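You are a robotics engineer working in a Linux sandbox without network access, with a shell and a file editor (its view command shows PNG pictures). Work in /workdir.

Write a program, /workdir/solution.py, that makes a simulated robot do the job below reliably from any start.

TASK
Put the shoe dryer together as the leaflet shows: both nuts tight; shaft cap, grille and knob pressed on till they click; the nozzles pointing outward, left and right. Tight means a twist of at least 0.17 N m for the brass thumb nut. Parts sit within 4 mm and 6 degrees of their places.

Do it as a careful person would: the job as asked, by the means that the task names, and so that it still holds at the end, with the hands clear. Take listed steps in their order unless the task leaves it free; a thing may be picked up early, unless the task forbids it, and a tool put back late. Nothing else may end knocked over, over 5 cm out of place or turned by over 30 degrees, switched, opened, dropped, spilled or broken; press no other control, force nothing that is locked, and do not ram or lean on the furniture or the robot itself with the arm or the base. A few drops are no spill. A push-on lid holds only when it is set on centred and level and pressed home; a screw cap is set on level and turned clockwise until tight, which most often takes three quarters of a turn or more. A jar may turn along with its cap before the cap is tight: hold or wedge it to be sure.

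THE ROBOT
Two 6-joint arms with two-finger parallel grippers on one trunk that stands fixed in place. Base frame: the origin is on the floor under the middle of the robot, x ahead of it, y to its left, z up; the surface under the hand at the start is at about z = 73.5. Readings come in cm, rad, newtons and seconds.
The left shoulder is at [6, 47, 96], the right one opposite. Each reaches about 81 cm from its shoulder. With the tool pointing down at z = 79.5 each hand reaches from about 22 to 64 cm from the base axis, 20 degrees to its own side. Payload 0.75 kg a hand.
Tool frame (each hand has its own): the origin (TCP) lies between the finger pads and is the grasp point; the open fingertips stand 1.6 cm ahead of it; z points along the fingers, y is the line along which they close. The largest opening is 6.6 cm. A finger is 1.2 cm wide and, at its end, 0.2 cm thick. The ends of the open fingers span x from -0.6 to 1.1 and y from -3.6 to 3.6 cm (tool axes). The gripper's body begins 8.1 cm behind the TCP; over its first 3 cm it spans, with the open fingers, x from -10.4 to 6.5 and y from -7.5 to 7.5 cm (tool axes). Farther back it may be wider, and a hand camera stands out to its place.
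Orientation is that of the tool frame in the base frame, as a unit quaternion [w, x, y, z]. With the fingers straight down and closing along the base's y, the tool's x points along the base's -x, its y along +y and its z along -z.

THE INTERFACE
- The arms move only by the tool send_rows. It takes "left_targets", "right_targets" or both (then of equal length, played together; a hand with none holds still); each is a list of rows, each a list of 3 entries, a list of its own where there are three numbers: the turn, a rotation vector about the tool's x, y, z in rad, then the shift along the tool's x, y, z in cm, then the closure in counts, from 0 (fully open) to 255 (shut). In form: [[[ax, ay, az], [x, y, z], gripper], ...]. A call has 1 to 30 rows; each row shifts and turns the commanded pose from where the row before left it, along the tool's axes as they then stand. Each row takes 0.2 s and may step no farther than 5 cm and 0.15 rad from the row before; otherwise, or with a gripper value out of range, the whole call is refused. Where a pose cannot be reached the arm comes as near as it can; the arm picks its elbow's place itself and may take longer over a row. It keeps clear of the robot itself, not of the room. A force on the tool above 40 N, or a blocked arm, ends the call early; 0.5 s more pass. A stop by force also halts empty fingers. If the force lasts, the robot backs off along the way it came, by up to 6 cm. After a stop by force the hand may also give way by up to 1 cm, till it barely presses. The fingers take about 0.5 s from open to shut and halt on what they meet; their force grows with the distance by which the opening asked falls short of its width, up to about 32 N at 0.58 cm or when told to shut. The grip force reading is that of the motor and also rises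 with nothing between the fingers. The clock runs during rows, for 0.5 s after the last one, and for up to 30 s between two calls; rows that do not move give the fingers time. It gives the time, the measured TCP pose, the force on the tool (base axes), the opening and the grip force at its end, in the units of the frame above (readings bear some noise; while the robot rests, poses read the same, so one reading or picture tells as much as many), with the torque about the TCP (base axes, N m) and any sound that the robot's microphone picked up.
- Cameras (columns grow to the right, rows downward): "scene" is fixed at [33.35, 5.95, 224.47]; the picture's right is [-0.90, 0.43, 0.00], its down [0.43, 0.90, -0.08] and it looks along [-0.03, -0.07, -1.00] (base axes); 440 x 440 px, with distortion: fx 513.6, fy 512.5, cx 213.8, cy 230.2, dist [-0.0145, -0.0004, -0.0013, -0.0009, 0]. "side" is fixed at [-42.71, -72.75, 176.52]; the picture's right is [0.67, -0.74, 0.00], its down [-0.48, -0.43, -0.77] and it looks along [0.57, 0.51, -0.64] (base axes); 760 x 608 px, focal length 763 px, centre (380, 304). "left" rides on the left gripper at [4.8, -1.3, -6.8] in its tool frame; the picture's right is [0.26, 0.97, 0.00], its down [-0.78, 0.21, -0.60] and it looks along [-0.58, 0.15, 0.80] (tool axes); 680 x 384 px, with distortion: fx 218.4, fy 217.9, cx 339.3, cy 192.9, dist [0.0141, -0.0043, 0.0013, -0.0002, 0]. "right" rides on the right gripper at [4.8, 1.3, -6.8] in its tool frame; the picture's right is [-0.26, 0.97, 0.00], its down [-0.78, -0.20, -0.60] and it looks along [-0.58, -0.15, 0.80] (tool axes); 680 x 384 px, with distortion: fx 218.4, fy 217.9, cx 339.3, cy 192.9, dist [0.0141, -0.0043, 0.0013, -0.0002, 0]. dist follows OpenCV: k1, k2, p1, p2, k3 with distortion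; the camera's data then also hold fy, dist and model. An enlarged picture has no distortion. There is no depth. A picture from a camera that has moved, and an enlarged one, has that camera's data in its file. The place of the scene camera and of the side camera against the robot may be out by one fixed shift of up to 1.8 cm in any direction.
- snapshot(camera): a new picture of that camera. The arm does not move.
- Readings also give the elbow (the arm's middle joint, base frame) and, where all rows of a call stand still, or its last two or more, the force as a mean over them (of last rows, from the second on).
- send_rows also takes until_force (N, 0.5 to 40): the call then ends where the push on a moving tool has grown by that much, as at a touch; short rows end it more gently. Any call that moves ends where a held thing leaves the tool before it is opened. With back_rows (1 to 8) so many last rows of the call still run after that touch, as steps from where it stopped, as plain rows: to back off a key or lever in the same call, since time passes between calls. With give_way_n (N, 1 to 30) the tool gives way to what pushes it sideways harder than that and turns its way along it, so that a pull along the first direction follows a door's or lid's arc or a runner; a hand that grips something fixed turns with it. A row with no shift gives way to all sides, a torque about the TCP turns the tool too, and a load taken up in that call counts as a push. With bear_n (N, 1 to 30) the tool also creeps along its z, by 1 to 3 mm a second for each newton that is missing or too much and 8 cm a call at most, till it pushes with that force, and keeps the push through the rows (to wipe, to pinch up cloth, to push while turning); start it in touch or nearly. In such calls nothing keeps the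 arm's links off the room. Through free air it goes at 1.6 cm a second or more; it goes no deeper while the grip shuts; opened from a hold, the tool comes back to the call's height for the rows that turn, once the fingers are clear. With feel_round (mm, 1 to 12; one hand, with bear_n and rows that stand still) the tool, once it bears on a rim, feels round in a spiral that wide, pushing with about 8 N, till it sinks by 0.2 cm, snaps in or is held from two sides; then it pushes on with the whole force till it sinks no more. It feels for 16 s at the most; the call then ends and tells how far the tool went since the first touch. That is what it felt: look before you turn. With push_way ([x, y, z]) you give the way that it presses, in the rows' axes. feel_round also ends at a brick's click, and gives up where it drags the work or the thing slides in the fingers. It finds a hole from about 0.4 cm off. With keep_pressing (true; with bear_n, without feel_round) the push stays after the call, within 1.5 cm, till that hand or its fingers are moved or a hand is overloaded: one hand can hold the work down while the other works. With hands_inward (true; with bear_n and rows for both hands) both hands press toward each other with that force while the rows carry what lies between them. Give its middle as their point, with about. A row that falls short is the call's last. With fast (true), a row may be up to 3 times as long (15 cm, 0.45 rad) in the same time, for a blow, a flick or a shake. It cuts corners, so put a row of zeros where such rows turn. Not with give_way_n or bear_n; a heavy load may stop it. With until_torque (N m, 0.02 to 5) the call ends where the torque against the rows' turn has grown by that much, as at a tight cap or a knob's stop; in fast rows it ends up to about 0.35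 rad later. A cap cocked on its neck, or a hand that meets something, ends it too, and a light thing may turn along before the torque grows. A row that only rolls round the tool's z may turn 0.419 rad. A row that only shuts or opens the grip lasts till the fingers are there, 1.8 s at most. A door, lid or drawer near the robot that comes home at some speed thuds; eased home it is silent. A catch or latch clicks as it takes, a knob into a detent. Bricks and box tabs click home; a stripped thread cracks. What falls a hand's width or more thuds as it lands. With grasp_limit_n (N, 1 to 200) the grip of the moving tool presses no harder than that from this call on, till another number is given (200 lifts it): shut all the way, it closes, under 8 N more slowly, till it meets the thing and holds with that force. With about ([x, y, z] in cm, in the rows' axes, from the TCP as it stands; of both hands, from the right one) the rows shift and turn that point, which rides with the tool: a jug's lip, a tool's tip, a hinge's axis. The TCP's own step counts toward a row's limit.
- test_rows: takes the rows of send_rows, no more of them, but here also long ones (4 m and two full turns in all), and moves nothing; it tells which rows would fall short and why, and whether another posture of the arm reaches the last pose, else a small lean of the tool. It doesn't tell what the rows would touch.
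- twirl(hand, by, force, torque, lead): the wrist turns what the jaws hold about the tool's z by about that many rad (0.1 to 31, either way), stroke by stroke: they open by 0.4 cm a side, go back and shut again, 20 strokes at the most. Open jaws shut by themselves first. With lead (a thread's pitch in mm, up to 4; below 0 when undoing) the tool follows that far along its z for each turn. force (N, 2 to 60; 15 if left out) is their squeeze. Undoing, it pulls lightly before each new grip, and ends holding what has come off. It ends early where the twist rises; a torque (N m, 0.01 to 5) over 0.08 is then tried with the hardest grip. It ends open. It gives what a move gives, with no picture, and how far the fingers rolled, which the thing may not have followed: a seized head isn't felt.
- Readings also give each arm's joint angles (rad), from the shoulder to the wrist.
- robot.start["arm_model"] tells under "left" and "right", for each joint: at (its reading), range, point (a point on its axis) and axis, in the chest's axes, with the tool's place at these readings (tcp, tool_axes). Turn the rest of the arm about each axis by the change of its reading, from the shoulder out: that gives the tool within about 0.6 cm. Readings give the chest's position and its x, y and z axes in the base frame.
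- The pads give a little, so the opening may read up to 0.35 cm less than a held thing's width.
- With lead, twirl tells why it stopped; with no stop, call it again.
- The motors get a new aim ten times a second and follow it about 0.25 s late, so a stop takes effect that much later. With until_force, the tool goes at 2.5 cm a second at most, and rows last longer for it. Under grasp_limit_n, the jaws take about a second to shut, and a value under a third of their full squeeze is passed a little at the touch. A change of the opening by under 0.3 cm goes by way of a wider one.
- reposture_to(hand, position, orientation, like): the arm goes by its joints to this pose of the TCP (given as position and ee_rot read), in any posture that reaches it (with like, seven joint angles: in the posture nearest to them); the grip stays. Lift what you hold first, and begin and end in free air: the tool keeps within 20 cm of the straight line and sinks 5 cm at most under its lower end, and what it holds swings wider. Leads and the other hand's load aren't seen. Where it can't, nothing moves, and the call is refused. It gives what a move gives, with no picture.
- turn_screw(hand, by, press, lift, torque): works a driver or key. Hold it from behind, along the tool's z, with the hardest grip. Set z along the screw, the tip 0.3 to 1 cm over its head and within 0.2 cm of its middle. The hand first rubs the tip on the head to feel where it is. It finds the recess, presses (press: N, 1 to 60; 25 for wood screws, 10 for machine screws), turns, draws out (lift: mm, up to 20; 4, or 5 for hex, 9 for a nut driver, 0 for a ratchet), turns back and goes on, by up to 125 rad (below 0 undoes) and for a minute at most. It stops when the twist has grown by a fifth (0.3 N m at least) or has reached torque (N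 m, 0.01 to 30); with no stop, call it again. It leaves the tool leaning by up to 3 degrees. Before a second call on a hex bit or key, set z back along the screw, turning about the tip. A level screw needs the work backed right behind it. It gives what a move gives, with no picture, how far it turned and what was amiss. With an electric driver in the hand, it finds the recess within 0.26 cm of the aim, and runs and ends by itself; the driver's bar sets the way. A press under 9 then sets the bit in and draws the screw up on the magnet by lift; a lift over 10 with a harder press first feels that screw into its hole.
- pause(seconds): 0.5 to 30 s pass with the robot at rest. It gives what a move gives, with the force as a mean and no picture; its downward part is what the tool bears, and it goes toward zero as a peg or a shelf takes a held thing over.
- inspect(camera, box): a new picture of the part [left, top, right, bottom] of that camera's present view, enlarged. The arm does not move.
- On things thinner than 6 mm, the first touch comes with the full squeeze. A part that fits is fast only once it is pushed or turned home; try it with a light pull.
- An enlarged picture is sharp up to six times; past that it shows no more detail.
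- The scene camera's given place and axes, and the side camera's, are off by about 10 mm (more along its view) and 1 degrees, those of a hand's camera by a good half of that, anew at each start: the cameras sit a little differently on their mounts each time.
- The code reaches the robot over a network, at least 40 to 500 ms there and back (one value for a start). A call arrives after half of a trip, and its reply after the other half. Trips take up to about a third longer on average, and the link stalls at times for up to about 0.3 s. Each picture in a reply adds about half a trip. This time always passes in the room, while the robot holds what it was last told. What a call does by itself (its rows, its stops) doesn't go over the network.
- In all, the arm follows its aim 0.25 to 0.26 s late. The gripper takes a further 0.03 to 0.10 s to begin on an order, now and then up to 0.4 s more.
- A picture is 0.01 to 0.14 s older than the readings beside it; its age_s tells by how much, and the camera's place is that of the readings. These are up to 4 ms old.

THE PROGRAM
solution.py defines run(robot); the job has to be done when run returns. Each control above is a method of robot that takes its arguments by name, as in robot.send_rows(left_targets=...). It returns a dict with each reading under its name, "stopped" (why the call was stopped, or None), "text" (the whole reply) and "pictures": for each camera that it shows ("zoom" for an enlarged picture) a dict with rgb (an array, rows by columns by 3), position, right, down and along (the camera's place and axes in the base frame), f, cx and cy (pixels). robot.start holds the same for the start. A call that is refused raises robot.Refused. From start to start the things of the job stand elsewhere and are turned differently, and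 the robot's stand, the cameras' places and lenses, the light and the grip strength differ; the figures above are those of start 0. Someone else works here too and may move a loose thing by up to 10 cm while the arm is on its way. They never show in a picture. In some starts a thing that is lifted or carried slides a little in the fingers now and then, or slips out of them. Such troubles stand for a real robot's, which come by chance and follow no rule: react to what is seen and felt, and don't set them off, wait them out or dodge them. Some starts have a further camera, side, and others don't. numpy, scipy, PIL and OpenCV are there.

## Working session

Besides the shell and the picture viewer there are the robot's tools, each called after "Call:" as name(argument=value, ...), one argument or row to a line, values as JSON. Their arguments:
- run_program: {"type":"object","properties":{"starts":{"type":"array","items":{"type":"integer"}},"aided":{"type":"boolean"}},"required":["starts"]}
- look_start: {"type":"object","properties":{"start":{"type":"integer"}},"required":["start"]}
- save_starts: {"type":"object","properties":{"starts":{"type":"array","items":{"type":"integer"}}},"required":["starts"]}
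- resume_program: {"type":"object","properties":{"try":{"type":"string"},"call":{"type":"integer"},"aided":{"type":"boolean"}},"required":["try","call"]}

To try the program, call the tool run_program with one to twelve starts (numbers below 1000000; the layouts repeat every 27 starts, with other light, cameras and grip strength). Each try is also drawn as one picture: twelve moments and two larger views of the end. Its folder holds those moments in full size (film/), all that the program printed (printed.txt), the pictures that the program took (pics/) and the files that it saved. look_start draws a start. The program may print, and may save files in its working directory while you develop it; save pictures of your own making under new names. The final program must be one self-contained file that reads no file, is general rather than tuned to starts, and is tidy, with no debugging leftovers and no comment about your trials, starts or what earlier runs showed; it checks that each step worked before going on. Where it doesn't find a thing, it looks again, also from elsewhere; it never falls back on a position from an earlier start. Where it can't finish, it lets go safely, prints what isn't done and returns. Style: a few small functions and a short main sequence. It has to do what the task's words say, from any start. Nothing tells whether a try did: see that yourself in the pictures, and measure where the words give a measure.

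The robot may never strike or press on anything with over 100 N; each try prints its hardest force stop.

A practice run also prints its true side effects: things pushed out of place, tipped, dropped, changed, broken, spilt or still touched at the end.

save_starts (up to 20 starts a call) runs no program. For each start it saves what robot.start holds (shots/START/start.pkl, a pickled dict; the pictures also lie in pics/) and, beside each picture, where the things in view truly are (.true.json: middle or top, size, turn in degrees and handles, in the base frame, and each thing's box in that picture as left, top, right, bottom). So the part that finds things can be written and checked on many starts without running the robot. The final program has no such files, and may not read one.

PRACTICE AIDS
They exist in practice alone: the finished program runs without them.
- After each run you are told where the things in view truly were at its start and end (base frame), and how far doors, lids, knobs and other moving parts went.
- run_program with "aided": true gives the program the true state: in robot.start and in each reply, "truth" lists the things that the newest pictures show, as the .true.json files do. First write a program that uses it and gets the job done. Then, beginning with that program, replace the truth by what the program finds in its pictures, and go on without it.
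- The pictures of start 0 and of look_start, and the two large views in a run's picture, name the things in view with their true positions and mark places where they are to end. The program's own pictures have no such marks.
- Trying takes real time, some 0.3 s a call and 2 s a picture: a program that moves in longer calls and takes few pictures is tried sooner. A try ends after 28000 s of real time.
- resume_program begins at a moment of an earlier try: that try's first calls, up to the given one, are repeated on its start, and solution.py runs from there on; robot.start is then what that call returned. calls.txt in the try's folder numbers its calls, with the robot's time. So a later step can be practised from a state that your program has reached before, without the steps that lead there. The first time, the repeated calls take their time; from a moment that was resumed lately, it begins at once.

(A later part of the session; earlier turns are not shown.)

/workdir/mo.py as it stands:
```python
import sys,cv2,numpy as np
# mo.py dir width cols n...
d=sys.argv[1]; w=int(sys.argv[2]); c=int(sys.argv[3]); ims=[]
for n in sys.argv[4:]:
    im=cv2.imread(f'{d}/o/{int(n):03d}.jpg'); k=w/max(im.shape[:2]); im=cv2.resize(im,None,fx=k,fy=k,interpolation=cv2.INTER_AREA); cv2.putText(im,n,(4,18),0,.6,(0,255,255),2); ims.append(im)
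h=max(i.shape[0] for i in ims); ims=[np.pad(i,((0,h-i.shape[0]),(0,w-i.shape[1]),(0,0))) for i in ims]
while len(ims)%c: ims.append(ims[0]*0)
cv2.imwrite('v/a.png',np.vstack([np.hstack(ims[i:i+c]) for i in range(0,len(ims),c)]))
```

```bash
cd /workdir; grep -n "o[0-9][0-9][0-9]\]\|fingers rolled\|nut" runs/020_start19/log.txt | cut -c1-100 | sed -n 1,75p | tr '\n' ';' | sed 's/  */ /g' | cut -c1-3500
```

```text
8: [o000];11: [o001];15: [o002];18: [o003];35: found nut 0.74 [56.76 -2.86 73.5 ] 1.0;36: found nut 0.72 [51.42 16.11 73.5 ] 1.0;45: [o004];48: [o005];50: [o006];54: [o007];57: [o008];59: [o009];61: [o010];63: [o011];65: [o012];77: [o013];79: [o014];81: [o015];84:MOVE nut left True 3.4 [51.42 16.11 75.3 ] [-0. -0. -1.] [45.31 6.54 80.1 ];86: track nut 0.46 144 [ 0.61 -0.65 0.56] [ 0.03 0.21 -0. ];87: [o016];88: track nut 0.51 144 [0.15 0.05 0.18] [ 0.12 -0.13 -0.23];89: [o017];93: [o018];96: [o019];98: [o020];100: [o021];102: [o022];104: [o023];128: [o024];130: [o025];131:clock: 229.1 | left_contact_force: [-2.9, 2.6, -1.0] | left_moment: [-0.04, 0.01, 0.01] | left_g;133: track nut 0.58 144 [0.35 0.09 0.13] [ 0.1 -0.09 -0.12];134: [o026];135: nut [0.35 0.09 1.27];136:clock: 277.5 | left_contact_force: [-3.8, 4.0, -0.9] | left_moment: [0.01, -0.12, 0.01] | left_g;138: track nut 0.62 144 [0.4 0.11 0.04] [ 0.07 -0.1 0.05];139: [o027];140: nut [0.4 0.11 1.24];141:clock: 341.2 | left_contact_force: [-1.3, 1.0, -0.8] | left_moment: [-0.08, -0.07, 0.02] | left_;143: track nut 0.5 144 [0.14 0.16 0.26] [-0.07 0.2 0.05];144: [o028];145: nut [0.14 0.16 0.75];146:clock: 423.9 | left_contact_force: [-2.6, 1.1, -0.1] | left_moment: [-0.07, 0.01, -0.01] | left_;148: track nut 0.56 145 [0.38 0.14 0.04] [0.12 0.18 0.4 ];149: [o029];150: nut [0.38 0.14 0.73];151: track nut 0.6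 144 [ 0.02 -0.05 0. ] [ 0.11 0.01 -0.13];152: [o030];153: FINAL nut True [ 0.41 0.09 0.73 0.23 0.19 -0.25];154:== done nut 0 call 122 None;159: [o031];161: [o032];165: [o033];168: [o034];172: [o035];173:MOVE nut right False 15.0 [56.43 -3.42 75.49] [ 0.25 0.43 -0.87] [ 56.9 -45.3 73.5];175: track nut 0.48 145 [-0.04 -0.95 0.34] [ 0.29 -0.35 2.25];176: [o036];177: track nut 0.59 145 [-0.19 -0.35 0.13] [-0.35 0.15 3.6 ];178: [o037];179: track nut 0.6 145 [-0.02 0.05 0.19] [-0.28 0.1 2.69];180: [o038];184: [o039];187: [o040];190: track nut 0.54 145 [0.18 0.08 0.05] [-0.24 0.15 -0.71];191: [o041];192:MOVE nut right True 6.3 [ 57.29 -45.43 75.79] [-0.03 0.11 -0.99] [34.3 6.6 80.1];194: track nut 0.59 145 [0.36 0.19 0.11] [-0.18 -0.06 -0.27];195: [o042];196: track nut 0.53 144 [-0.09 -0. 0.01] [-0.12 -0.18 0.37];197: [o043];201: [o044];204: [o045];206: [o046];
```

```bash
cd /workdir; rm -f v/a.png; python mo.py runs/020_start19 520 3 16 17 18 21 24 26 27 28 29
```

```text
(no output)
```

View /workdir/v/a.png

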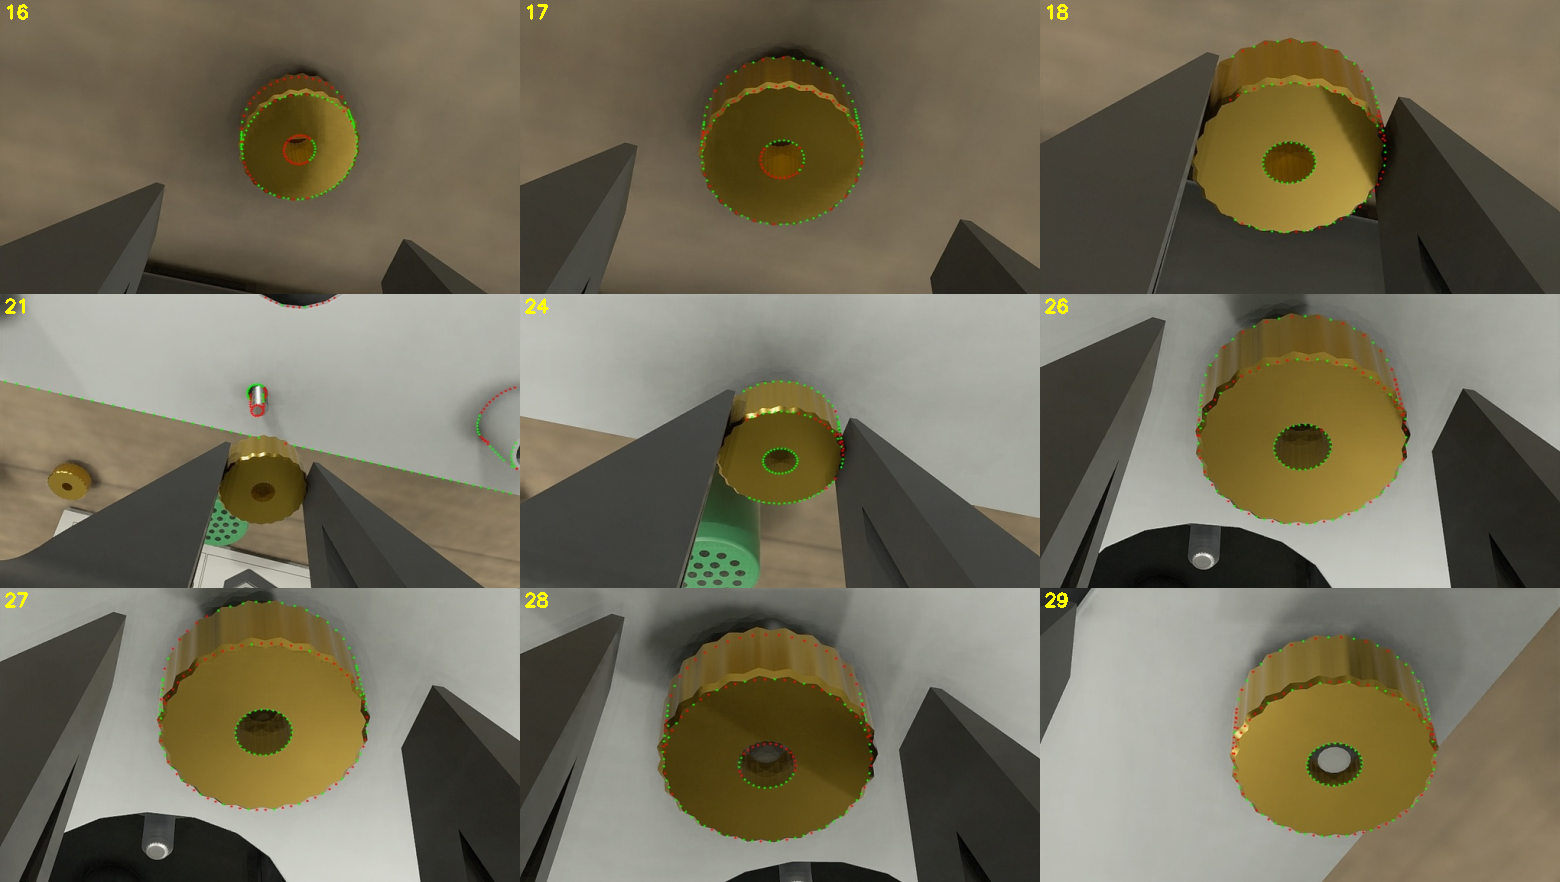

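```bash
cd /workdir; rm -f v/a.png; python mo.py runs/020_start19 520 3 36 38 39 40 41 49 50 51 52; grep -h "track nut" runs/020_start*/log.txt | cut -c1-60 | head -60 | tr '\n' ';' | sed 's/track nut//g; s/  */ /g'; grep -h "MOVE nut" -A6 runs/020_start*/log.txt | grep "MOVE\|track" | cut -c1-70
```

```text
 0.59 144 [ 0.06 -0.22 0.76] [-0.03 0.01 0.12]; 0.6 144 [ 0.05 0.29 -0.07] [-0.06 -0.11 0. ]; 0.58 144 [ 0.01 -0.24 0.07] [ 0.06 -0.02 0.07]; 0.63 144 [ 0.12 -0.08 -0.03] [-0.01 0.11 0.06]; 0.46 144 [ 0.61 -0.65 0.56] [ 0.03 0.21 -0. ]; 0.51 144 [0.15 0.05 0.18] [ 0.12 -0.13 -0.23]; 0.58 144 [0.35 0.09 0.13] [ 0.1 -0.09 -0.12]; 0.62 144 [0.4 0.11 0.04] [ 0.07 -0.1 0.05]; 0.5 144 [0.14 0.16 0.26] [-0.07 0.2 0.05]; 0.56 145 [0.38 0.14 0.04] [0.12 0.18 0.4 ]; 0.6 144 [ 0.02 -0.05 0. ] [ 0.11 0.01 -0.13]; 0.48 145 [-0.04 -0.95 0.34] [ 0.29 -0.35 2.25]; 0.59 145 [-0.19 -0.35 0.13] [-0.35 0.15 3.6 ]; 0.6 145 [-0.02 0.05 0.19] [-0.28 0.1 2.69]; 0.54 145 [0.18 0.08 0.05] [-0.24 0.15 -0.71]; 0.59 145 [0.36 0.19 0.11] [-0.18 -0.06 -0.27]; 0.53 144 [-0.09 -0. 0.01] [-0.12 -0.18 0.37]; 0.39 94 [-0.13 0.24 -0.23] [ 0.06 -0.01 -0.18]; 0.4 94 [-0.13 0.24 -0.21] [ 0.07 -0.01 -0.17]; 0.39 94 [-0.13 0.23 -0.21] [ 0.04 -0.02 -0.1 ]; 0.52 143 [ 0.07 0.02 -0.17] [0.08 0.03 0.05]; 0.57 146 [0.31 0.03 0.5 ] [-0.2 -0.38 -0.46]; 0.54 146 [-0.12 0.07 0.04] [ 0.04 -0.1 0.33]; 0.67 145 [-0. -0.03 0.06] [ 0.19 -0.45 -0.11]; 0.75 144 [-0.18 0. -0.09] [ 0.18 -0.06 0.17]; 0.69 145 [0. 0.04 0.09] [ 0.11 -0.16 -0.33]; 0.55 145 [-0.04 0.12 0.35] [-0.18 -0.07 -0.06]; 0.28 145 [ 0.15 -0.02 0.22] [0.04 0.03 0.02]; 0.3 139 [-0.25 0.1 0.19] [-0.07 -0.02 -0.03]; 0.45 144 [-0.13 0.14 0.5 ] [-0.03 0.12 0.3 ]; 0.56 144 [-0.18 0.21 0.4 ] [-0.13 0.03 -0.06]; 0.6 144 [0.05 0.03 0.11] [ 0.03 0.1 -0.21]; 0.44 144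 [0.13 0.19 0.66] [ 0.11 -0.19 0.04]; 0.56 144 [-0.12 0.01 0.02] [-0.02 0.1 0.09]; 0.58 145 [-0.02 -0.08 0.26] [-0.06 -0.14 -0.06]; 0.27 136 [ 0.1 -0.27 0.15] [ 0.02 0.05 -0. ]; 0.19 137 [-0.11 -0.39 -0. ] [0.02 0.03 0.01]; 0.14 143 [-0.37 -0.06 0.02] [-0.02 0.07 0.02]; 0.12 96 [-0.05 0.62 -0.01] [0. 0. 0.]; 0.05 142 [-0.49 -0.09 0. ] [ 0.01 -0. 0. ]; 0.09 87 [0.47 0.42 0.01] [ 0. -0. -0.]; 0.57 145 [-0.26 -0.26 0.47] [-0.03 -0.17 0.03]; 0.61 146 [-0.23 0.01 0.22] [0.04 0.27 0.02]; 0.58 146 [-0.05 0.05 0.13] [-0.02 0.17 0.04]; 0.54 145 [-0.24 -0.28 0.6 ] [-0.04 -0.04 -0.01]; 0.61 144 [ 0.03 -0.03 0.01] [-0.07 -0.05 -0. ]; 0.61 145 [ 0.04 -0.06 0.02] [ 0.2 -0.12 0.16]; 0.63 145 [ 0.08 -0.15 0.19] [-0.09 -0.09 -0.03]; 0.59 146 [-0.01 -0.07 -0. ] [-0.15 -0.11 -0.06]; 0.61 145 [-0.26 -0.2 0.49] [-0.05 0.17 0.06]; 0.63 145 [ 0.09 -0. 0.11] [-0.09 -0.05 0.14]; 0.04 9 [0.12 0.11 0. ] [-0. 0. 0.]; 0.07 10 [0.11 0.14 0. ] [-0. 0. 0.]; 0.02 11 [0.05 0.15 0. ] [-0. 0. 0.]; 0.08 145 [-0.24 0.76 0.05] [-0.02 -0.02 0.04]; 0.46 145 [-0.39 -0.27 0.61] [0.01 0.16 0.08]; 0.52 145 [ 0.16 -0.02 0.25] [-0.09 -0.06 0.12]; 0.34 145 [-0.18 -0.06 0.61] [0.09 0.12 0.04]; 0.37 145 [-0.15 -0.09 0.64] [ 0.08 0.04 -0.09]; 0.45 145 [ 0.14 -0.05 0.18] [-0.03 -0. 0.01];MOVE nut left False 3.2 [25.64 10.51 75.3 ] [-0.  0. -1.] [34.5 31.5 7
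  track nut 0.59 144 [ 0.06 -0.22  0.76] [-0.03  0.01  0.12]
  track nut 0.6 144 [ 0.05  0.29 -0.07] [-0.06 -0.11  0.  ]
MOVE nut left True 3.4 [51.42 16.11 75.3 ] [-0. -0. -1.] [45.31  6.54 
  track nut 0.46 144 [ 0.61 -0.65  0.56] [ 0.03  0.21 -0.  ]
  track nut 0.51 144 [0.15 0.05 0.18] [ 0.12 -0.13 -0.23]
MOVE nut right False 15.0 [56.43 -3.42 75.49] [ 0.25  0.43 -0.87] [ 56
  track nut 0.48 145 [-0.04 -0.95  0.34] [ 0.29 -0.35  2.25]
  track nut 0.59 145 [-0.19 -0.35  0.13] [-0.35  0.15  3.6 ]
  track nut 0.6 145 [-0.02  0.05  0.19] [-0.28  0.1   2.69]
MOVE nut right True 6.3 [ 57.29 -45.43  75.79] [-0.03  0.11 -0.99] [34
  track nut 0.59 145 [0.36 0.19 0.11] [-0.18 -0.06 -0.27]
  track nut 0.53 144 [-0.09 -0.    0.01] [-0.12 -0.18  0.37]
MOVE nut left False 6.7 [57.39  7.59 75.49] [ 0.4  -0.29 -0.87] [44.1 
  track nut 0.57 146 [0.31 0.03 0.5 ] [-0.2  -0.38 -0.46]
  track nut 0.54 146 [-0.12  0.07  0.04] [ 0.04 -0.1   0.33]
MOVE nut left True 1.6 [44.1  28.35 76.13] [ 0.  0. -1.] [40.22  6.46 
  track nut 0.75 144 [-0.18  0.   -0.09] [ 0.18 -0.06  0.17]
  track nut 0.69 145 [0.   0.04 0.09] [ 0.11 -0.16 -0.33]
MOVE nut right True 2.0 [ 55.4  -29.78  75.3 ] [-0. -0. -1.] [29.42  3
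  track nut 0.44 144 [0.13 0.19 0.66] [ 0.11 -0.19  0.04]
  track nut 0.56 144 [-0.12  0.01  0.02] [-0.02  0.1   0.09]
MOVE nut right False 3.3 [34.4  -7.64 75.35] [ 0.12  0.   -0.99] [ 36.
  track nut 0.57 145 [-0.26 -0.26  0.47] [-0.03 -0.17  0.03]
  track nut 0.61 146 [-0.23  0.01  0.22] [0.04 0.27 0.02]
  track nut 0.58 146 [-0.05  0.05  0.13] [-0.02  0.17  0.04]
MOVE nut right False 3.5 [34.79 -7.9  75.29] [ 0.12 -0.   -0.99] [ 36.
  track nut 0.54 145 [-0.24 -0.28  0.6 ] [-0.04 -0.04 -0.01]
  track nut 0.61 144 [ 0.03 -0.03  0.01] [-0.07 -0.05 -0.  ]
MOVE nut right True 8.1 [ 36.19 -53.42  76.06] [-0.06  0.1  -0.99] [42
  track nut 0.63 145 [ 0.08 -0.15  0.19] [-0.09 -0.09 -0.03]
  track nut 0.59 146 [-0.01 -0.07 -0.  ] [-0.15 -0.11 -0.06]
MOVE nut right True 8.1 [ 36.5  -52.43  75.35] [-0.1  -0.07 -0.99] [42
  track nut 0.61 145 [-0.26 -0.2   0.49] [-0.05  0.17  0.06]
  track nut 0.63 145 [ 0.09 -0.    0.11] [-0.09 -0.05  0.14]
MOVE nut right True 2.7 [ 24.73 -30.28  75.3 ] [ 0. -0. -1.] [30.71  1
  track nut 0.46 145 [-0.39 -0.27  0.61] [0.01 0.16 0.08]
  track nut 0.52 145 [ 0.16 -0.02  0.25] [-0.09 -0.06  0.12]
MOVE nut right True 3.4 [ 22.12 -29.33  75.3 ] [ 0. -0. -1.] [30.71  1
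  track nut 0.34 145 [-0.18 -0.06  0.61] [0.09 0.12 0.04]
MOVE nut right True 3.4 [ 22.12 -29.33  75.3 ] [ 0. -0. -1.] [30.71  1
  track nut 0.37 145 [-0.15 -0.09  0.64] [ 0.08  0.04 -0.09]
  track nut 0.45 145 [ 0.14 -0.05  0.18] [-0.03 -0.    0.01]
```

View /workdir/v/a.png

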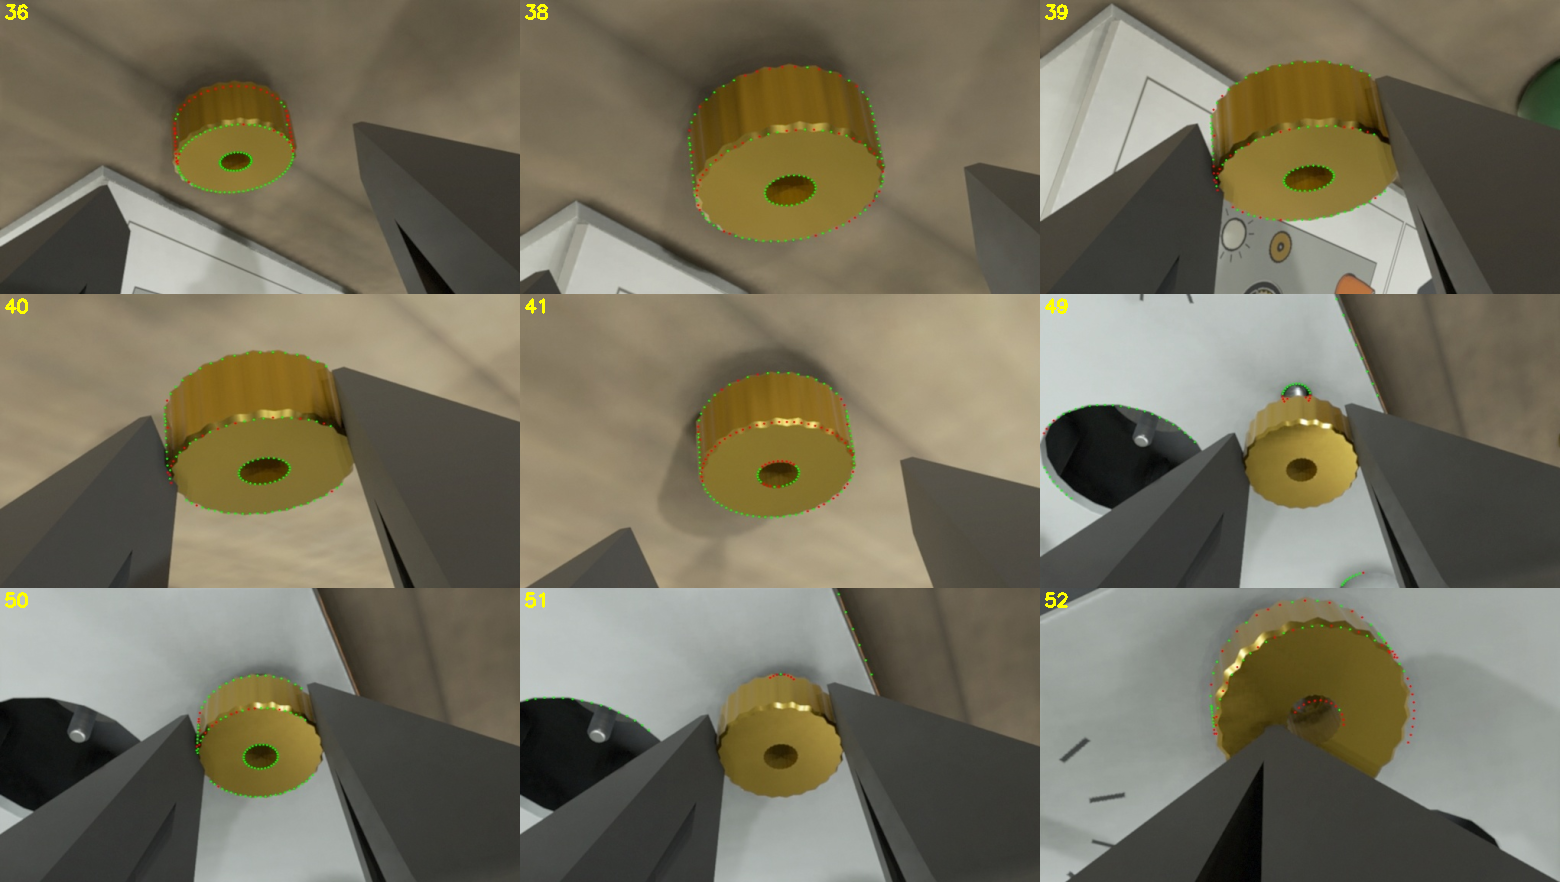

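```bash
cd /workdir; f(){ grep -v "\[o[0-9]\|travel\|found\|fingers 0\|^      [0-9]* \[\|   press\|  ease" | cut -c1-170; }; echo START0; cat runs/020_start0/log.txt | awk '/MOVE lid/,0' | grep -v "travel\|found" | cut -c1-150 | head -70
```

```text
START0
MOVE lid left True 2.1 [43.72 26.31 75.19] [ 0.01 -0.12 -0.99] [33.4 -3.8 79.7]
  housing 0.63 671 [ 0.06 -0.07 -0.07] [-0.68  0.2  -0.05]
     [o022]
  track lid 0.75 529 [-0.09 -0.15 -0.18] [-0.37 -0.03  0.26]
     [o023]
  track lid 0.76 528 [-0.06  0.05 -0.  ] [-0.05 -0.02  0.01]
     [o024]
   ease 1.13 left 0.17 [1.1 0.2 1.1] None
  at pick [-0.06 -0.15  0.06]
  hold 0.77 350 5.07 [ 0.07 -0.1   0.06 -0.   -0.26  0.12]
     [o025]
  housing 0.0 0 [0. 0. 0.] [0. 0. 0.]
     [o026]
  hold 0.75 350 5.07 [ 0.   -0.    0.    0.02  0.03  0.03]
     [o027]
  seat 0.0 0 [0. 0. 0.] load off [-0.23  0.33  4.86  1.08 -0.66 -0.56]
     [o028]
Trouble: the lid is not in the fingers
Traceback (most recent call last):
  File "solution.py", line 1687, in sight_seat
    check_hold(cell, arm, view, 0.3)
    ~~~~~~~~~~^^^^^^^^^^^^^^^^^^^^^^
  File "solution.py", line 1633, in check_hold
    raise Trouble(f"the {thing.kind} is not in the fingers")
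<run_path>.Trouble: the lid is not in the fingers

During handling of the above exception, another exception occurred:

Traceback (most recent call last):
  File "solution.py", line 1477, in use
    raise Trouble(f"the {arm.side} arm was stopped: {stopped}")
<run_path>.Trouble: the left arm was stopped: stopped in row 1 (left hand): the held thing left the tool; the commanded pose is now the measured one
```

```bash
cd /workdir; awk '/== done lid/,/== done nut 1/' runs/020_start9/log.txt | grep -v "travel\|found\|^      [0-9]* \[\|clock" | cut -c1-130 | tr '\n' ';' | sed 's/  */ /g; s/; \[o/[o/g' | tr ';' '\n' | head -90
```

```text
== done lid 0 call 172 None
MOVE nut right True 8.1 [ 36.19 -53.42 76.06] [-0.06 0.1 -0.99] [42.1 2.64 80.1 ]
 track nut 0.63 145 [ 0.08 -0.15 0.19] [-0.09 -0.09 -0.03][o036]
 track nut 0.59 146 [-0.01 -0.07 -0. ] [-0.15 -0.11 -0.06][o037]
 ease 1.36 left 0.51 [ 0.6 -0.4 1.5] None
 at pick [ 0.29 -0.08 0.42]
Trouble: the nut is not in the fingers
MOVE nut right True 8.1 [ 36.5 -52.43 75.35] [-0.1 -0.07 -0.99] [42.1 2.64 80.1 ]
 track nut 0.61 145 [-0.26 -0.2 0.49] [-0.05 0.17 0.06][o038]
 track nut 0.63 145 [ 0.09 -0. 0.11] [-0.09 -0.05 0.14][o039]
 ease 0.85 left 0.18 [1.2 1. 1.7] None
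 at pick [-0.1 0.08 -0.13]
 hold 0.72 113 2.28 [ 0.04 -0.1 -0.03 -0.4 0.85 0.12][o040]
 housing 0.68 278 [-0.05 -0.3 -0.06] [ 0.51 0.21 -0.19][o041]
 hold 0.78 114 2.28 [ 0.06 0. -0.05 0.07 1.31 -0.03][o042]
 seat 0.5 94 [-0.12 -0.13 -0.03] load off [-0.11 0.03 3.97 -3.48 -0.18 0.02][o043]
 hold 0.77 114 2.28 [ 0.01 -0. -0.02 0.21 0.2 -0.08][o044]
 seat 0.61 60 [-0.01 -0.03 -0.04] load off [ 0.03 -0.04 2.14 -0.14 -0.59 0.11][o045]
 hold 0.74 114 2.28 [ 0. -0. -0. -0.06 1.3 0.02][o046]
 seat 0.63 58 [-0.01 0.01 -0.04] load off [-0.07 0. 2.11 -0.75 0.55 0.13][o047]
 tool [ 0.03 -0.18 2.16 -3.37 -4.51 29.07] -0.5804973986685253
 track nut 0.04 9 [0.12 0.11 0. ] [-0. 0. 0.][o048]
 nut [0. 0. 2.16]
 tool [ 0.04 -0.18 2.17 -3.37 -4.51 29.07] -0.5806497820559525
 track nut 0.07 10 [0.11 0.14 0. ] [-0. 0. 0.][o049]
 nut [0. 0. 2.17]
 tool [ 0.05 -0.18 2.17 -3.37 -4.52 29.07] -0.5807998264041814
 track nut 0.02 11 [0.05 0.15 0. ] [-0. 0. 0.][o050]
 nut [0. 0. 2.17]
 track nut 0.08 145 [-0.24 0.76 0.05] [-0.02 -0.02 0.04][o051]
 FINAL nut False [ 0. 0. 2.17 -0. 0. -0.21]
== done nut 0 call 264 None
MOVE nut right True 2.7 [ 24.73 -30.28 75.3 ] [ 0. -0. -1.] [30.71 1.77 80.1 ]
 track nut 0.46 145 [-0.39 -0.27 0.61] [0.01 0.16 0.08][o052]
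 track nut 0.52 145 [ 0.16 -0.02 0.25] [-0.09 -0.06 0.12][o053]
 ease 1.22 left 0.35 [1. 0.2 2.2] None
 at pick [0.21 0.21 0.2 ]
Trouble: the nut is not in the fingers
MOVE nut right True 3.4 [ 22.12 -29.33 75.3 ] [ 0. -0. -1.] [30.71 1.77 80.1 ]
 track nut 0.34 145 [-0.18 -0.06 0.61] [0.09 0.12 0.04][o054]
Trouble: the nut is not where it was
MOVE nut right True 3.4 [ 22.12 -29.33 75.3 ] [ 0. -0. -1.] [30.71 1.77 80.1 ]
 track nut 0.37 145 [-0.15 -0.09 0.64] [ 0.08 0.04 -0.09][o055]
 track nut 0.45 145 [ 0.14 -0.05 0.18] [-0.03 -0. 0.01][o056]
 ease 1.33 left 0.4 [1.4 1.4 2. ] None
 at pick [0.31 0.08 0.24]
 TEXT 307 heard: thud
 TEXT 308 heard: thud, thud, thud, thud
Trouble: the nut is not in the fingers
Trouble: no nut is to be seen
Traceback (most recent call last):
 File "solution.py", line 1847, in persist
 step()
 ~~~~^^
 File "solution.py", line 1876, in step
 raise Trouble(f"no {slot.kind} is to be seen")
<run_path>.Trouble: no nut is to be seen
== done nut 1 call 319 None
```

```bash
cd /workdir; awk '/== done nut 1/,0' runs/020_start7/log.txt | grep -v "travel\|found\|^      [0-9]* \[\|clock\|hold\|  ease\|at pick\|File\|~~\|^    [a-z]\|press" | cut -c1-150 | tr '\n' ';' | sed 's/  */ /g; s/; \[o/[o/g' | tr ';' '\n' | grep -v "^ track" | head -120
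```

```text
== done nut 1 call 229 None
MOVE grille right True 2.0 [ 50.92 -45.04 75.46] [ 0.03 -0.26 -0.97] [34.59 4.98 79.82]
Trouble: the grille is not where it was
MOVE grille right True 2.0 [ 50.13 -45.25 75.46] [ 0.08 -0.25 -0.97] [34.59 4.98 79.82]
 TEXT 254 right hand out of reach, approached as far as the arm can: row 24 (row 24: joint 6 at its end (1 is at the shoulder)
 short by 0.4 cm and
 housing 0.25 495 [-0.11 -1.22 0.05] [-0.19 0.15 1.31][o060][o061]
 seat 0.05 422 [0. 0. 0.] load off [ 0.77 -0.6 6.47 -2.27 -0.23 -0.01][o062][o063]
 seat 0.09 33 [0. 0. 0.] load off [ 0.13 0.28 1.28 0.64 -1.01 -0. ][o064][o065]
 seat 0.04 228 [0. 0. 0.] load off [ 0.17 0.14 3.44 0.51 0.21 -0. ][o066][o067]
 seat 0.1 29 [0. 0. 0.] load off [ 0.1 0.16 1.21 0.36 -0.15 -0. ][o068][o069]
 seat 0.04 218 [0. 0. 0.] load off [-0.05 -0.07 3.36 0.18 -0.04 0. ][o070][o071]
 seat 0.18 8 [0. 0. 0.] load off [ 0.12 0.08 0.99 0.1 -0.46 -0. ][o072]
Trouble: the grille does not go in[o073]
MOVE grille right True 2.0 [ 31.02 -46.53 75.46] [-0.17 -0.19 -0.97] [34.59 4.98 79.82]
 housing 0.21 298 [-0.05 -0.77 -0.07] [-0.89 -0.39 0.59][o078][o079]
 seat 0.07 88 [0. 0. 0.] load off [ 0.14 -0.5 2.41 -1.74 -0.58 0. ][o080][o081]
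 seat 0.0 0 [0. 0. 0.] load off [-0.05 0.12 0.66 -0.25 0.18 0. ][o082][o083]
 seat 0.08 127 [0. 0. 0.] load off [-0.11 -0.15 3.19 -0.09 0.16 -0. ][o084][o085]
 seat 0.16 10 [0. 0. 0.] load off [ 0.06 0.09 1.01 -0.54 -0.07 0. ][o086][o087]
 seat 0.08 160 [0. 0. 0.] load off [-0.13 0.04 3.48 0.99 -0.59 -0. ][o088][o089]
 seat 0.2 11 [0. 0. 0.] load off [ 0.2 0.02 1.1 -0.04 -0.34 -0. ][o090]
Trouble: the grille does not go in[o091]
MOVE grille right True 2.0 [ 31.34 -46.53 75.46] [-0.21 -0.15 -0.97] [34.59 4.98 79.82]
 housing 0.19 284 [-0.07 -0.82 -0.17] [-1.03 -0.2 0.59][o096][o097]
 seat 0.06 70 [0. 0. 0.] load off [ 0. -0.48 2.09 -1.84 -0.33 -0. ][o098][o099]
 seat 0.12 10 [0. 0. 0.] load off [-0.02 0.03 1.04 0.01 -0.01 -0. ][o100][o101]
 seat 0.07 103 [0. 0. 0.] load off [-0.22 -0.37 2.91 -0.41 0.08 0. ][o102][o103]
 seat 0.04 47 [0. 0. 0.] load off [ 0.17 0.18 1.65 0.22 -0.31 -0. ][o104][o105]
 seat 0.08 130 [0. 0. 0.] load off [-0.2 -0.13 3.18 0.39 -0.37 0. ][o106][o107]
 seat 0.06 39 [0. 0. 0.] load off [ 0.16 0.2 1.46 0.61 -0.49 -0. ][o108]
Trouble: the grille does not go in
Traceback (most recent call last):
<run_path>.Trouble: the grille does not go in[o109]
== done grille 0 call 726 None
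MOVE knob right True 2.4 [ 32.36 -33.87 75.4 ] [ 0. 0. -1.] [30.72 -1.28 80.2 ]
 housing 0.33 242 [-0.4 -0.69 0.54] [0.56 0.69 1.56][o114][o115]
 seat 0.44 138 [ 0.25 -0.36 0.07] load off [-0. 1.1 3.22 0.33 -0.02 -0.1 ][o116][o117]
 seat 0.31 96 [ 0.17 -0.32 0.05] load off [ 0.35 -0.18 1.62 0.25 -0.8 -0.07][o118]
 TEXT 772 heard: snap[o119]
 seat 0.23 46 [0. 0. 0.] load off [-0.01 -0.53 -0.24 -0.2 0.69 -0. ][o120]
 snapped True[o121]
 seat 0.24 48 [0. 0. 0.] load off [-0.01 -0.57 -0.42 0.86 1.33 -0.01][o122]
 TEXT 775 heard: snap
 FINAL knob True [-0.13 -0.53 -0.32 0.85 1.07 -0.01]
== done knob 0 call 778 None
MOVE long tube right True 4.2 [ 36.67 -23.92 83.82] [-0.21 0.66 -0.72] [35.93 15.07 80.1 ]
 housing 0.55 109 [-0.92 -0.44 -0.25] [ 0.09 -0.14 0.1 ][o127][o128]
 seat 0.49 110 [-0.08 -0.08 0. ] load off [ 1.38 -0.58 4.39 -2.6 -1.46 -0.02][o129][o130]
 seat 0.47 110 [-0. -0.04 -0. ] load off [ 0.12 0.28 2.57 0.53 -0.01 -0. ][o131][o132]
 seat 0.4 149 [-0.07 0.01 -0. ] load off [-0.31 -0.35 5.07 0.28 0.27 -0.01][o133][o134]
 seat 0.44 135 [-0.08 -0.11 0. ] load off [ 0.35 0.45 3.5 0.85 -0.52 0. ][o135][o136]
 seat 0.42 137 [-0.07 0.08 -0.01] load off [-0.08 -0.19 5.1 0.25 0.09 -0.01][o137][o138]
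 seat 0.45 148 [ 0. -0.07 -0. ] load off [ 0.06 0.41 3.66 1.21 -0.71 -0.01][o139]
Trouble: the long tube does not go in[o140]
Traceback (most recent call last):
<run_path>.Trouble: the long tube does not go in

During handling of the above exception, another exception occurred:

Traceback (most recent call last):
<run_path>.Trouble: the long tube did not stay where it was put
== done tube 0 call 894 None
MOVE short tube right True 2.9 [ 25.76 -27.95 78.61] [-0.19 0.32 -0.93] [27.76 12.84 80.1 ]
Trouble: the short tube is not where it was
MOVE short tube right True 4.8 [ 69.19 -23.89 78.65] [ 0.55 0.24 -0.8 ] [27.76 12.84 80.1 ]
 housing 0.66 314 [-0.12 -0.31 -0.27] [-0.32 -0.19 3.97][o147][o148]
 seat 0.32 301 [-0.13 -0.06 -0.04] load off [ 0.76 0.1 4.4 -1.08 -3.16 -0. ][o149][o150]
 seat 0.38 292 [-0.04 -0.12 -0.05] load off [-0.23 0.15 2.92 1.22 -0.43 -0.06][o151][o152]
 seat 0.41 239 [-0.2 0.01 -0.04] load off [-0.15 -0.31 1.07 -1.15 -0.41 -0.04][o153]
 FINAL short tube False [-0.15 -0.31 1.07 -1.15 -0.41 -0.04]
== done tube 1 call 965 None
MOVE long tube right True 0.8 [ 31.9 -17.57 81.9 ] [-0. -0. -1.] [40.78 -4.85 80.1 ]
 housing 0.55 226 [-0.14 -0.07 -0.05] [-0.09 0.12 1.63][o158][o159]
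 seat 0.5 215 [ 0.02 -0.01 -0. ] load off [-0.16 -0.08 5.09 -0.56 -0.07 -0.03][o160][o161]
 seat 0.57 202 [ 0.07 0.03 -0. ] load off [ 0.19 0.19 3.23 0.33 -0.49 -0.06][o162][o163]
 seat 0.58 184 [ 0.11 0.05 -0. ] load off [-0.03 0.22 0.11 0.81 -0.09 -0.06][o164]
 FINAL long tube True [-0.13 0.4 -0.04 0.06 0.15 -0.06]
== done tube 2 call 996 None
MOVE short tube left True 6.4 [58.73 1.1 78.65] [ 0.63 -0.28 -0.72] [33.24 -7.16 80.1 ]
 housing 0.47 137 [-0.32 0.11 -0.06] [-0.08 0.39 1. ][o169][o170]
 seat 0.45 131 [ 0.04 -0.04 0.01] load off [-0.01 -0.1 5.96 1. -1.76 -0.03][o171][o172]
 seat 0.37 143 [ 0.02 0.02 -0.02] load off [-0.07 -0.1 2.58 -0.05 0.05 -0.02][o173][o174]
 seat 0.35 131 [-0.24 -0. -0.02] load off [ 0.5 -0.08 -0.07 -0.36 -0.19 0.05][o175]
 FINAL short tube True [ 0.52 -0.1 -0.1 0.2 0.12 0.05]
== done tube 3 call 1024 None
MOVE nozzle right True 6.9 [ 58.75 -16.89 75.68] [ 0.7 0.15 -0.69] [34.96 14.76 92.3 ]
 housing 0.0 0 [0. 0. 0.] [0. 0. 0.][o180][o181]
 seat 0.0 0 [0. 0. 0.] load off [ 0.34 -0.01 4.78 0.63 0.68 -0.86][o182][o183]
 seat 0.0 0 [0. 0. 0.] load off [ 0.23 0.19 3.15 0.53 0.07 -0.03][o184][o185]
 seat 0.0 0 [0. 0. 0.] load off [-0.05 0.01 -0.8 -0.51 0.02 0.37][o186]
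 FINAL nozzle False [-0.05 0.01 -0.8 -0.51 0.02 0.37]
== done nozzle 0 call 1054 None
MOVE nozzle right True 8.7 [ 65.65 -37.85 75.33] [ 0.22 0.66 -0.72] [27.3 12.44 86.3 ]
Trouble: the fingers do not get round the nozzle
MOVE nozzle right True 8.5 [ 65.9 -37.66 75.3 ] [ 0.27 0.65 -0.71] [27.3 12.44 86.3 ]
Trouble: the fingers do not get round the nozzle
MOVE nozzle right True 8.1 [ 65.82 -37.59 75.22] [ 0.29 0.6 -0.74] [27.3 12.44 86.3 ]
Trouble: the fingers do not get round the nozzle
MOVE nozzle right True 7.8 [ 66.22 -37.44 75.24] [ 0.35 0.56 -0.75] [27.3 12.44 86.3 ]
 housing 0.51 187 [-0.02 -0.22 -0.05] [-0.51 -0.27 1.31][o197][o198]
 seat 0.68 154 [ 0.06 0.03 -0. ] load off [ 0.71 0.23 4.69 -1.74 -1.63 -1.14][o199][o200]
 seat 0.67 98 [ 0.11 -0.01 -0. ] load off [ 0.01 -0.05 1.91 -0.62 0.03 0.33][o201][o202]
 seat 0.8 61 [ 0.13 -0.02 -0. ] load off [0.05 0.15 0.38 0.92 0.07 0.69][o203]
 FINAL nozzle False [0.05 0.15 0.38 0.92 0.07 0.69]
== done nozzle 1 call 1138 None
Trouble: there is no way to get at the part
Trouble: there is no way to get at the part
Trouble: there is no way to get at the part
Trouble: there is no way to get at the part
Traceback (most recent call last):
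<run_path>.Trouble: there is no way to get at the part
== done nozzle 2 call 1167 None
Trouble: there is no way to get at the part
Trouble: there is no way to get at the part
Trouble: there is no way to get at the part
Trouble: there is no way to get at the part
Traceback (most recent call last):
<run_path>.Trouble: there is no way to get at the part
== done nozzle 3 call 1194 None
```

```bash
cd /workdir; rm -f v/a.png; ls runs/020_start7/film; python - <<'E'
import cv2,numpy as np,glob
ims=[cv2.imread(f'runs/020_start{s}/film.png') for s in (7,9,19)]
print([i.shape for i in ims])
E
for s in 9 19; do echo == $s; awk '/== done nut 1/,0' runs/020_start$s/log.txt | grep "MOVE\|FINAL\|Trouble\|TEXT\|== done\|at pick" | cut -c1-170 | tr '\n' ';' | sed 's/  */ /g; s/; at pick/ ap/g; s/;== done/ ==/g' | tr ';' '\n'; done
```

```text
00_0s.png
01_54s.png
02_112s.png
03_170s.png
04_224s.png
05_401s.png
06_565s.png
07_991s.png
08_1232s.png
09_1680s.png
10_1969s.png
11_2212s.png
[(1000, 1280, 3), (1000, 1280, 3), (1000, 1280, 3)]
== 9
== done nut 1 call 319 None
MOVE grille right True 3.5 [ 61.76 -20.41 75.66] [ 0.24 0.11 -0.97] [36.31 2.05 79.82]
Trouble: the fingers do not get round the grille
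MOVE grille right True 3.5 [ 61.76 -20.41 75.66] [ 0.24 0.11 -0.97] [36.31 2.05 79.82]
Trouble: the fingers do not get round the grille
MOVE grille right True 3.5 [ 61.76 -20.41 75.66] [ 0.24 0.11 -0.97] [36.31 2.05 79.82]
Trouble: the fingers do not get round the grille
MOVE grille right True 3.5 [ 61.76 -20.41 75.66] [ 0.24 0.11 -0.97] [36.31 2.05 79.82]
Trouble: the fingers do not get round the grille
 raise Trouble(f"the fingers do not get round the {thing.kind}")
<run_path>.Trouble: the fingers do not get round the grille == grille 0 call 381 765.5
MOVE knob right True 4.6 [ 34.52 -43.41 75.59] [-0.15 0.48 -0.87] [41.24 7.5 80.2 ] ap [-0.04 0. 0.05]
 TEXT 421 heard: snap
 FINAL knob True [ 0.09 0.34 -0.16 0.23 -0.19 -0.01] == knob 0 call 426 None
MOVE long tube right True 3.1 [ 50.69 -52.03 84.34] [-0.33 0.37 -0.87] [31.78 12. 80.1 ] ap [ 0.1 0.12 -0.2 ]
 FINAL long tube True [ 0.11 0.18 -0.08 0.03 0.03 -0.02] == tube 0 call 451 None
MOVE short tube right True 5.6 [ 28.19 -39.35 78.07] [-0.51 0.57 -0.64] [39.78 12.4 80.1 ] ap [ 0.21 -0.07 -0.08]
 FINAL short tube True [ 0.08 0.18 -0.03 -0.27 0.09 0.02] == tube 1 call 478 None
MOVE short tube right True 0.8 [ 50.02 -23.84 78.5 ] [ 0. -0. -1.] [40.79 -7.97 80.1 ] ap [-0.11 -0.05 -0.08]
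 FINAL short tube True [ 0.11 0.05 -0.11 0.08 -0.43 -0.1 ] == tube 2 call 509 None
MOVE long tube right True 0.8 [ 57.61 -35.02 84.2 ] [ 0. -0. -1.] [32.83 -8.35 80.1 ] ap [ 0.03 0.1 -0.23]
 FINAL long tube True [ 0.02 0.12 -0.25 0.3 0.04 -0.08] == tube 3 call 540 None
MOVE nozzle right False 9.6 [ 36.71 -22.38 75.63] [ 0.01 -0.04 -1. ] [ 55.3 -30.9 73.5] ap [-0.06 -0.13 -0.1 ]
MOVE nozzle right True 7.2 [ 55. -30.54 75.03] [ 0.3 -0.53 -0.79] [39.81 12.45 86.3 ] ap [-0.03 -0.02 -0.13]
 FINAL nozzle True [ 0.02 0.01 -0.51 -0.71 0.15 0.15] == nozzle 0 call 589 None
MOVE nozzle right True 7.6 [ 57.42 -42.12 76.25] [ 0.47 0.46 -0.75] [31.77 12. 92.3 ] ap [-0.12 -0.18 0.1 ]
 FINAL nozzle True [ 0.13 -0.03 -0.46 0.09 -1.21 -2.46] == nozzle 1 call 619 None
MOVE nozzle right True 3.6 [ 35.5 -30.49 75.63] [-0. -0.05 -1. ] [40.77 -7.98 86.3 ] ap [0.1 0.01 0.06]
 FINAL nozzle True [-0.06 0.05 -0.43 0.45 -0.57 -0.99] == nozzle 2 call 646 None
Trouble: there is no way to get at the part
Trouble: there is no way to get at the part
Trouble: there is no way to get at the part
Trouble: there is no way to get at the part
 raise Trouble("there is no way to get at the part")
<run_path>.Trouble: there is no way to get at the part == nozzle 3 call 674 None
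== 19
== done nut 1 call 229 None
MOVE grille right True 3.8 [ 24.77 -14.02 75.7 ] [-0.37 -0.08 -0.93] [39.6 6.11 79.82] ap [ 0.12 -0.02 0.11]
 TEXT 251 heard: snap
 FINAL grille True [ 0.04 0.1 -0.04 0.16 -0.43 0.04] == grille 0 call 257 None
MOVE knob left True 2.2 [24.33 0.46 75.4 ] [ 0. 0. -1.] [34.26 1.08 80.2 ] ap [ 0.04 -0.16 0.24]
 TEXT 292 heard: snap
 FINAL knob True [ 0.1 0.01 -0.21 -0.63 0.23 0.02] == knob 0 call 299 None
MOVE long tube right True 6.5 [ 50.77 -23.05 84.34] [-0.26 0.8 -0.54] [44.07 16.21 80.1 ] ap [ 0.17 -0.02 0.6 ]
 FINAL long tube True [ 0.2 0.2 -0.06 0.23 -0.52 -0. ] == tube 0 call 332 None
MOVE short tube right True 5.0 [ 34.91 -48.95 77.89] [-0.34 0.59 -0.73] [36.08 16.45 80.1 ] ap [-0.05 -0.01 0. ]
 FINAL short tube True [ 0.02 0.13 -0.06 -0.09 -0.09 -0.04] == tube 1 call 365 None
MOVE long tube right True 1.4 [ 22.34 -22.99 84.15] [-0.12 -0. -0.99] [43.44 -4.18 80.1 ] ap [0.16 0.09 0.08]
 FINAL long tube True [-0.08 -0.32 0.06 -1.58 0.46 0.02] == tube 2 call 393 None
MOVE short tube right True 1.0 [ 29.6 -30.17 78.5 ] [ 0. -0. -1.] [35.46 -3.89 80.1 ] ap [ 0.04 -0.03 0.06]
 FINAL short tube True [ 0.15 0.06 -0.18 0.36 -0.27 -0.03] == tube 3 call 422 None
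MOVE nozzle right True 10.1 [ 39.29 -25.78 76.5 ] [-0.72 0.42 -0.55] [44. 16.17 92.3 ] ap [0.1 0.03 0.07]
 FINAL nozzle True [ 0.17 0.22 -0.3 0.68 -0.47 0.45] == nozzle 0 call 453 None
MOVE nozzle right True 8.3 [ 39.82 -18.48 76.57] [-0.55 0.39 -0.74] [36. 16.45 86.3 ] ap [0.06 0.08 0.04]
 FINAL nozzle False [ 0.21 0.32 0.79 6.1 -2.8 -0.06] == nozzle 1 call 489 None
MOVE nozzle right True 4.5 [ 46.26 -39.35 75.47] [-0.22 0.07 -0.97] [43.29 -4.22 92.3 ] ap [ 0.24 -0.09 0.38]
 FINAL nozzle True [-0.09 -0.3 -0.62 -1.95 0.08 -0.28] == nozzle 2 call 514 None
MOVE nozzle right True 9.4 [ 51.57 -19.54 76.31] [ 0.13 -0.22 -0.97] [35.37 -3.62 86.3 ] ap [-0.12 0.12 0.18]
 TEXT 545 right hand out of reach, approached as far as the arm can: row 2 (row 2: the arm would meet the robot's body
 short by 0.9 cm and 0.0 rad)
 FINAL nozzle True [ 0.09 0.03 -0.49 -0.71 1.9 -4.08] == nozzle 3 call 546 None
 TEXT 547 heard: thud, thud
```

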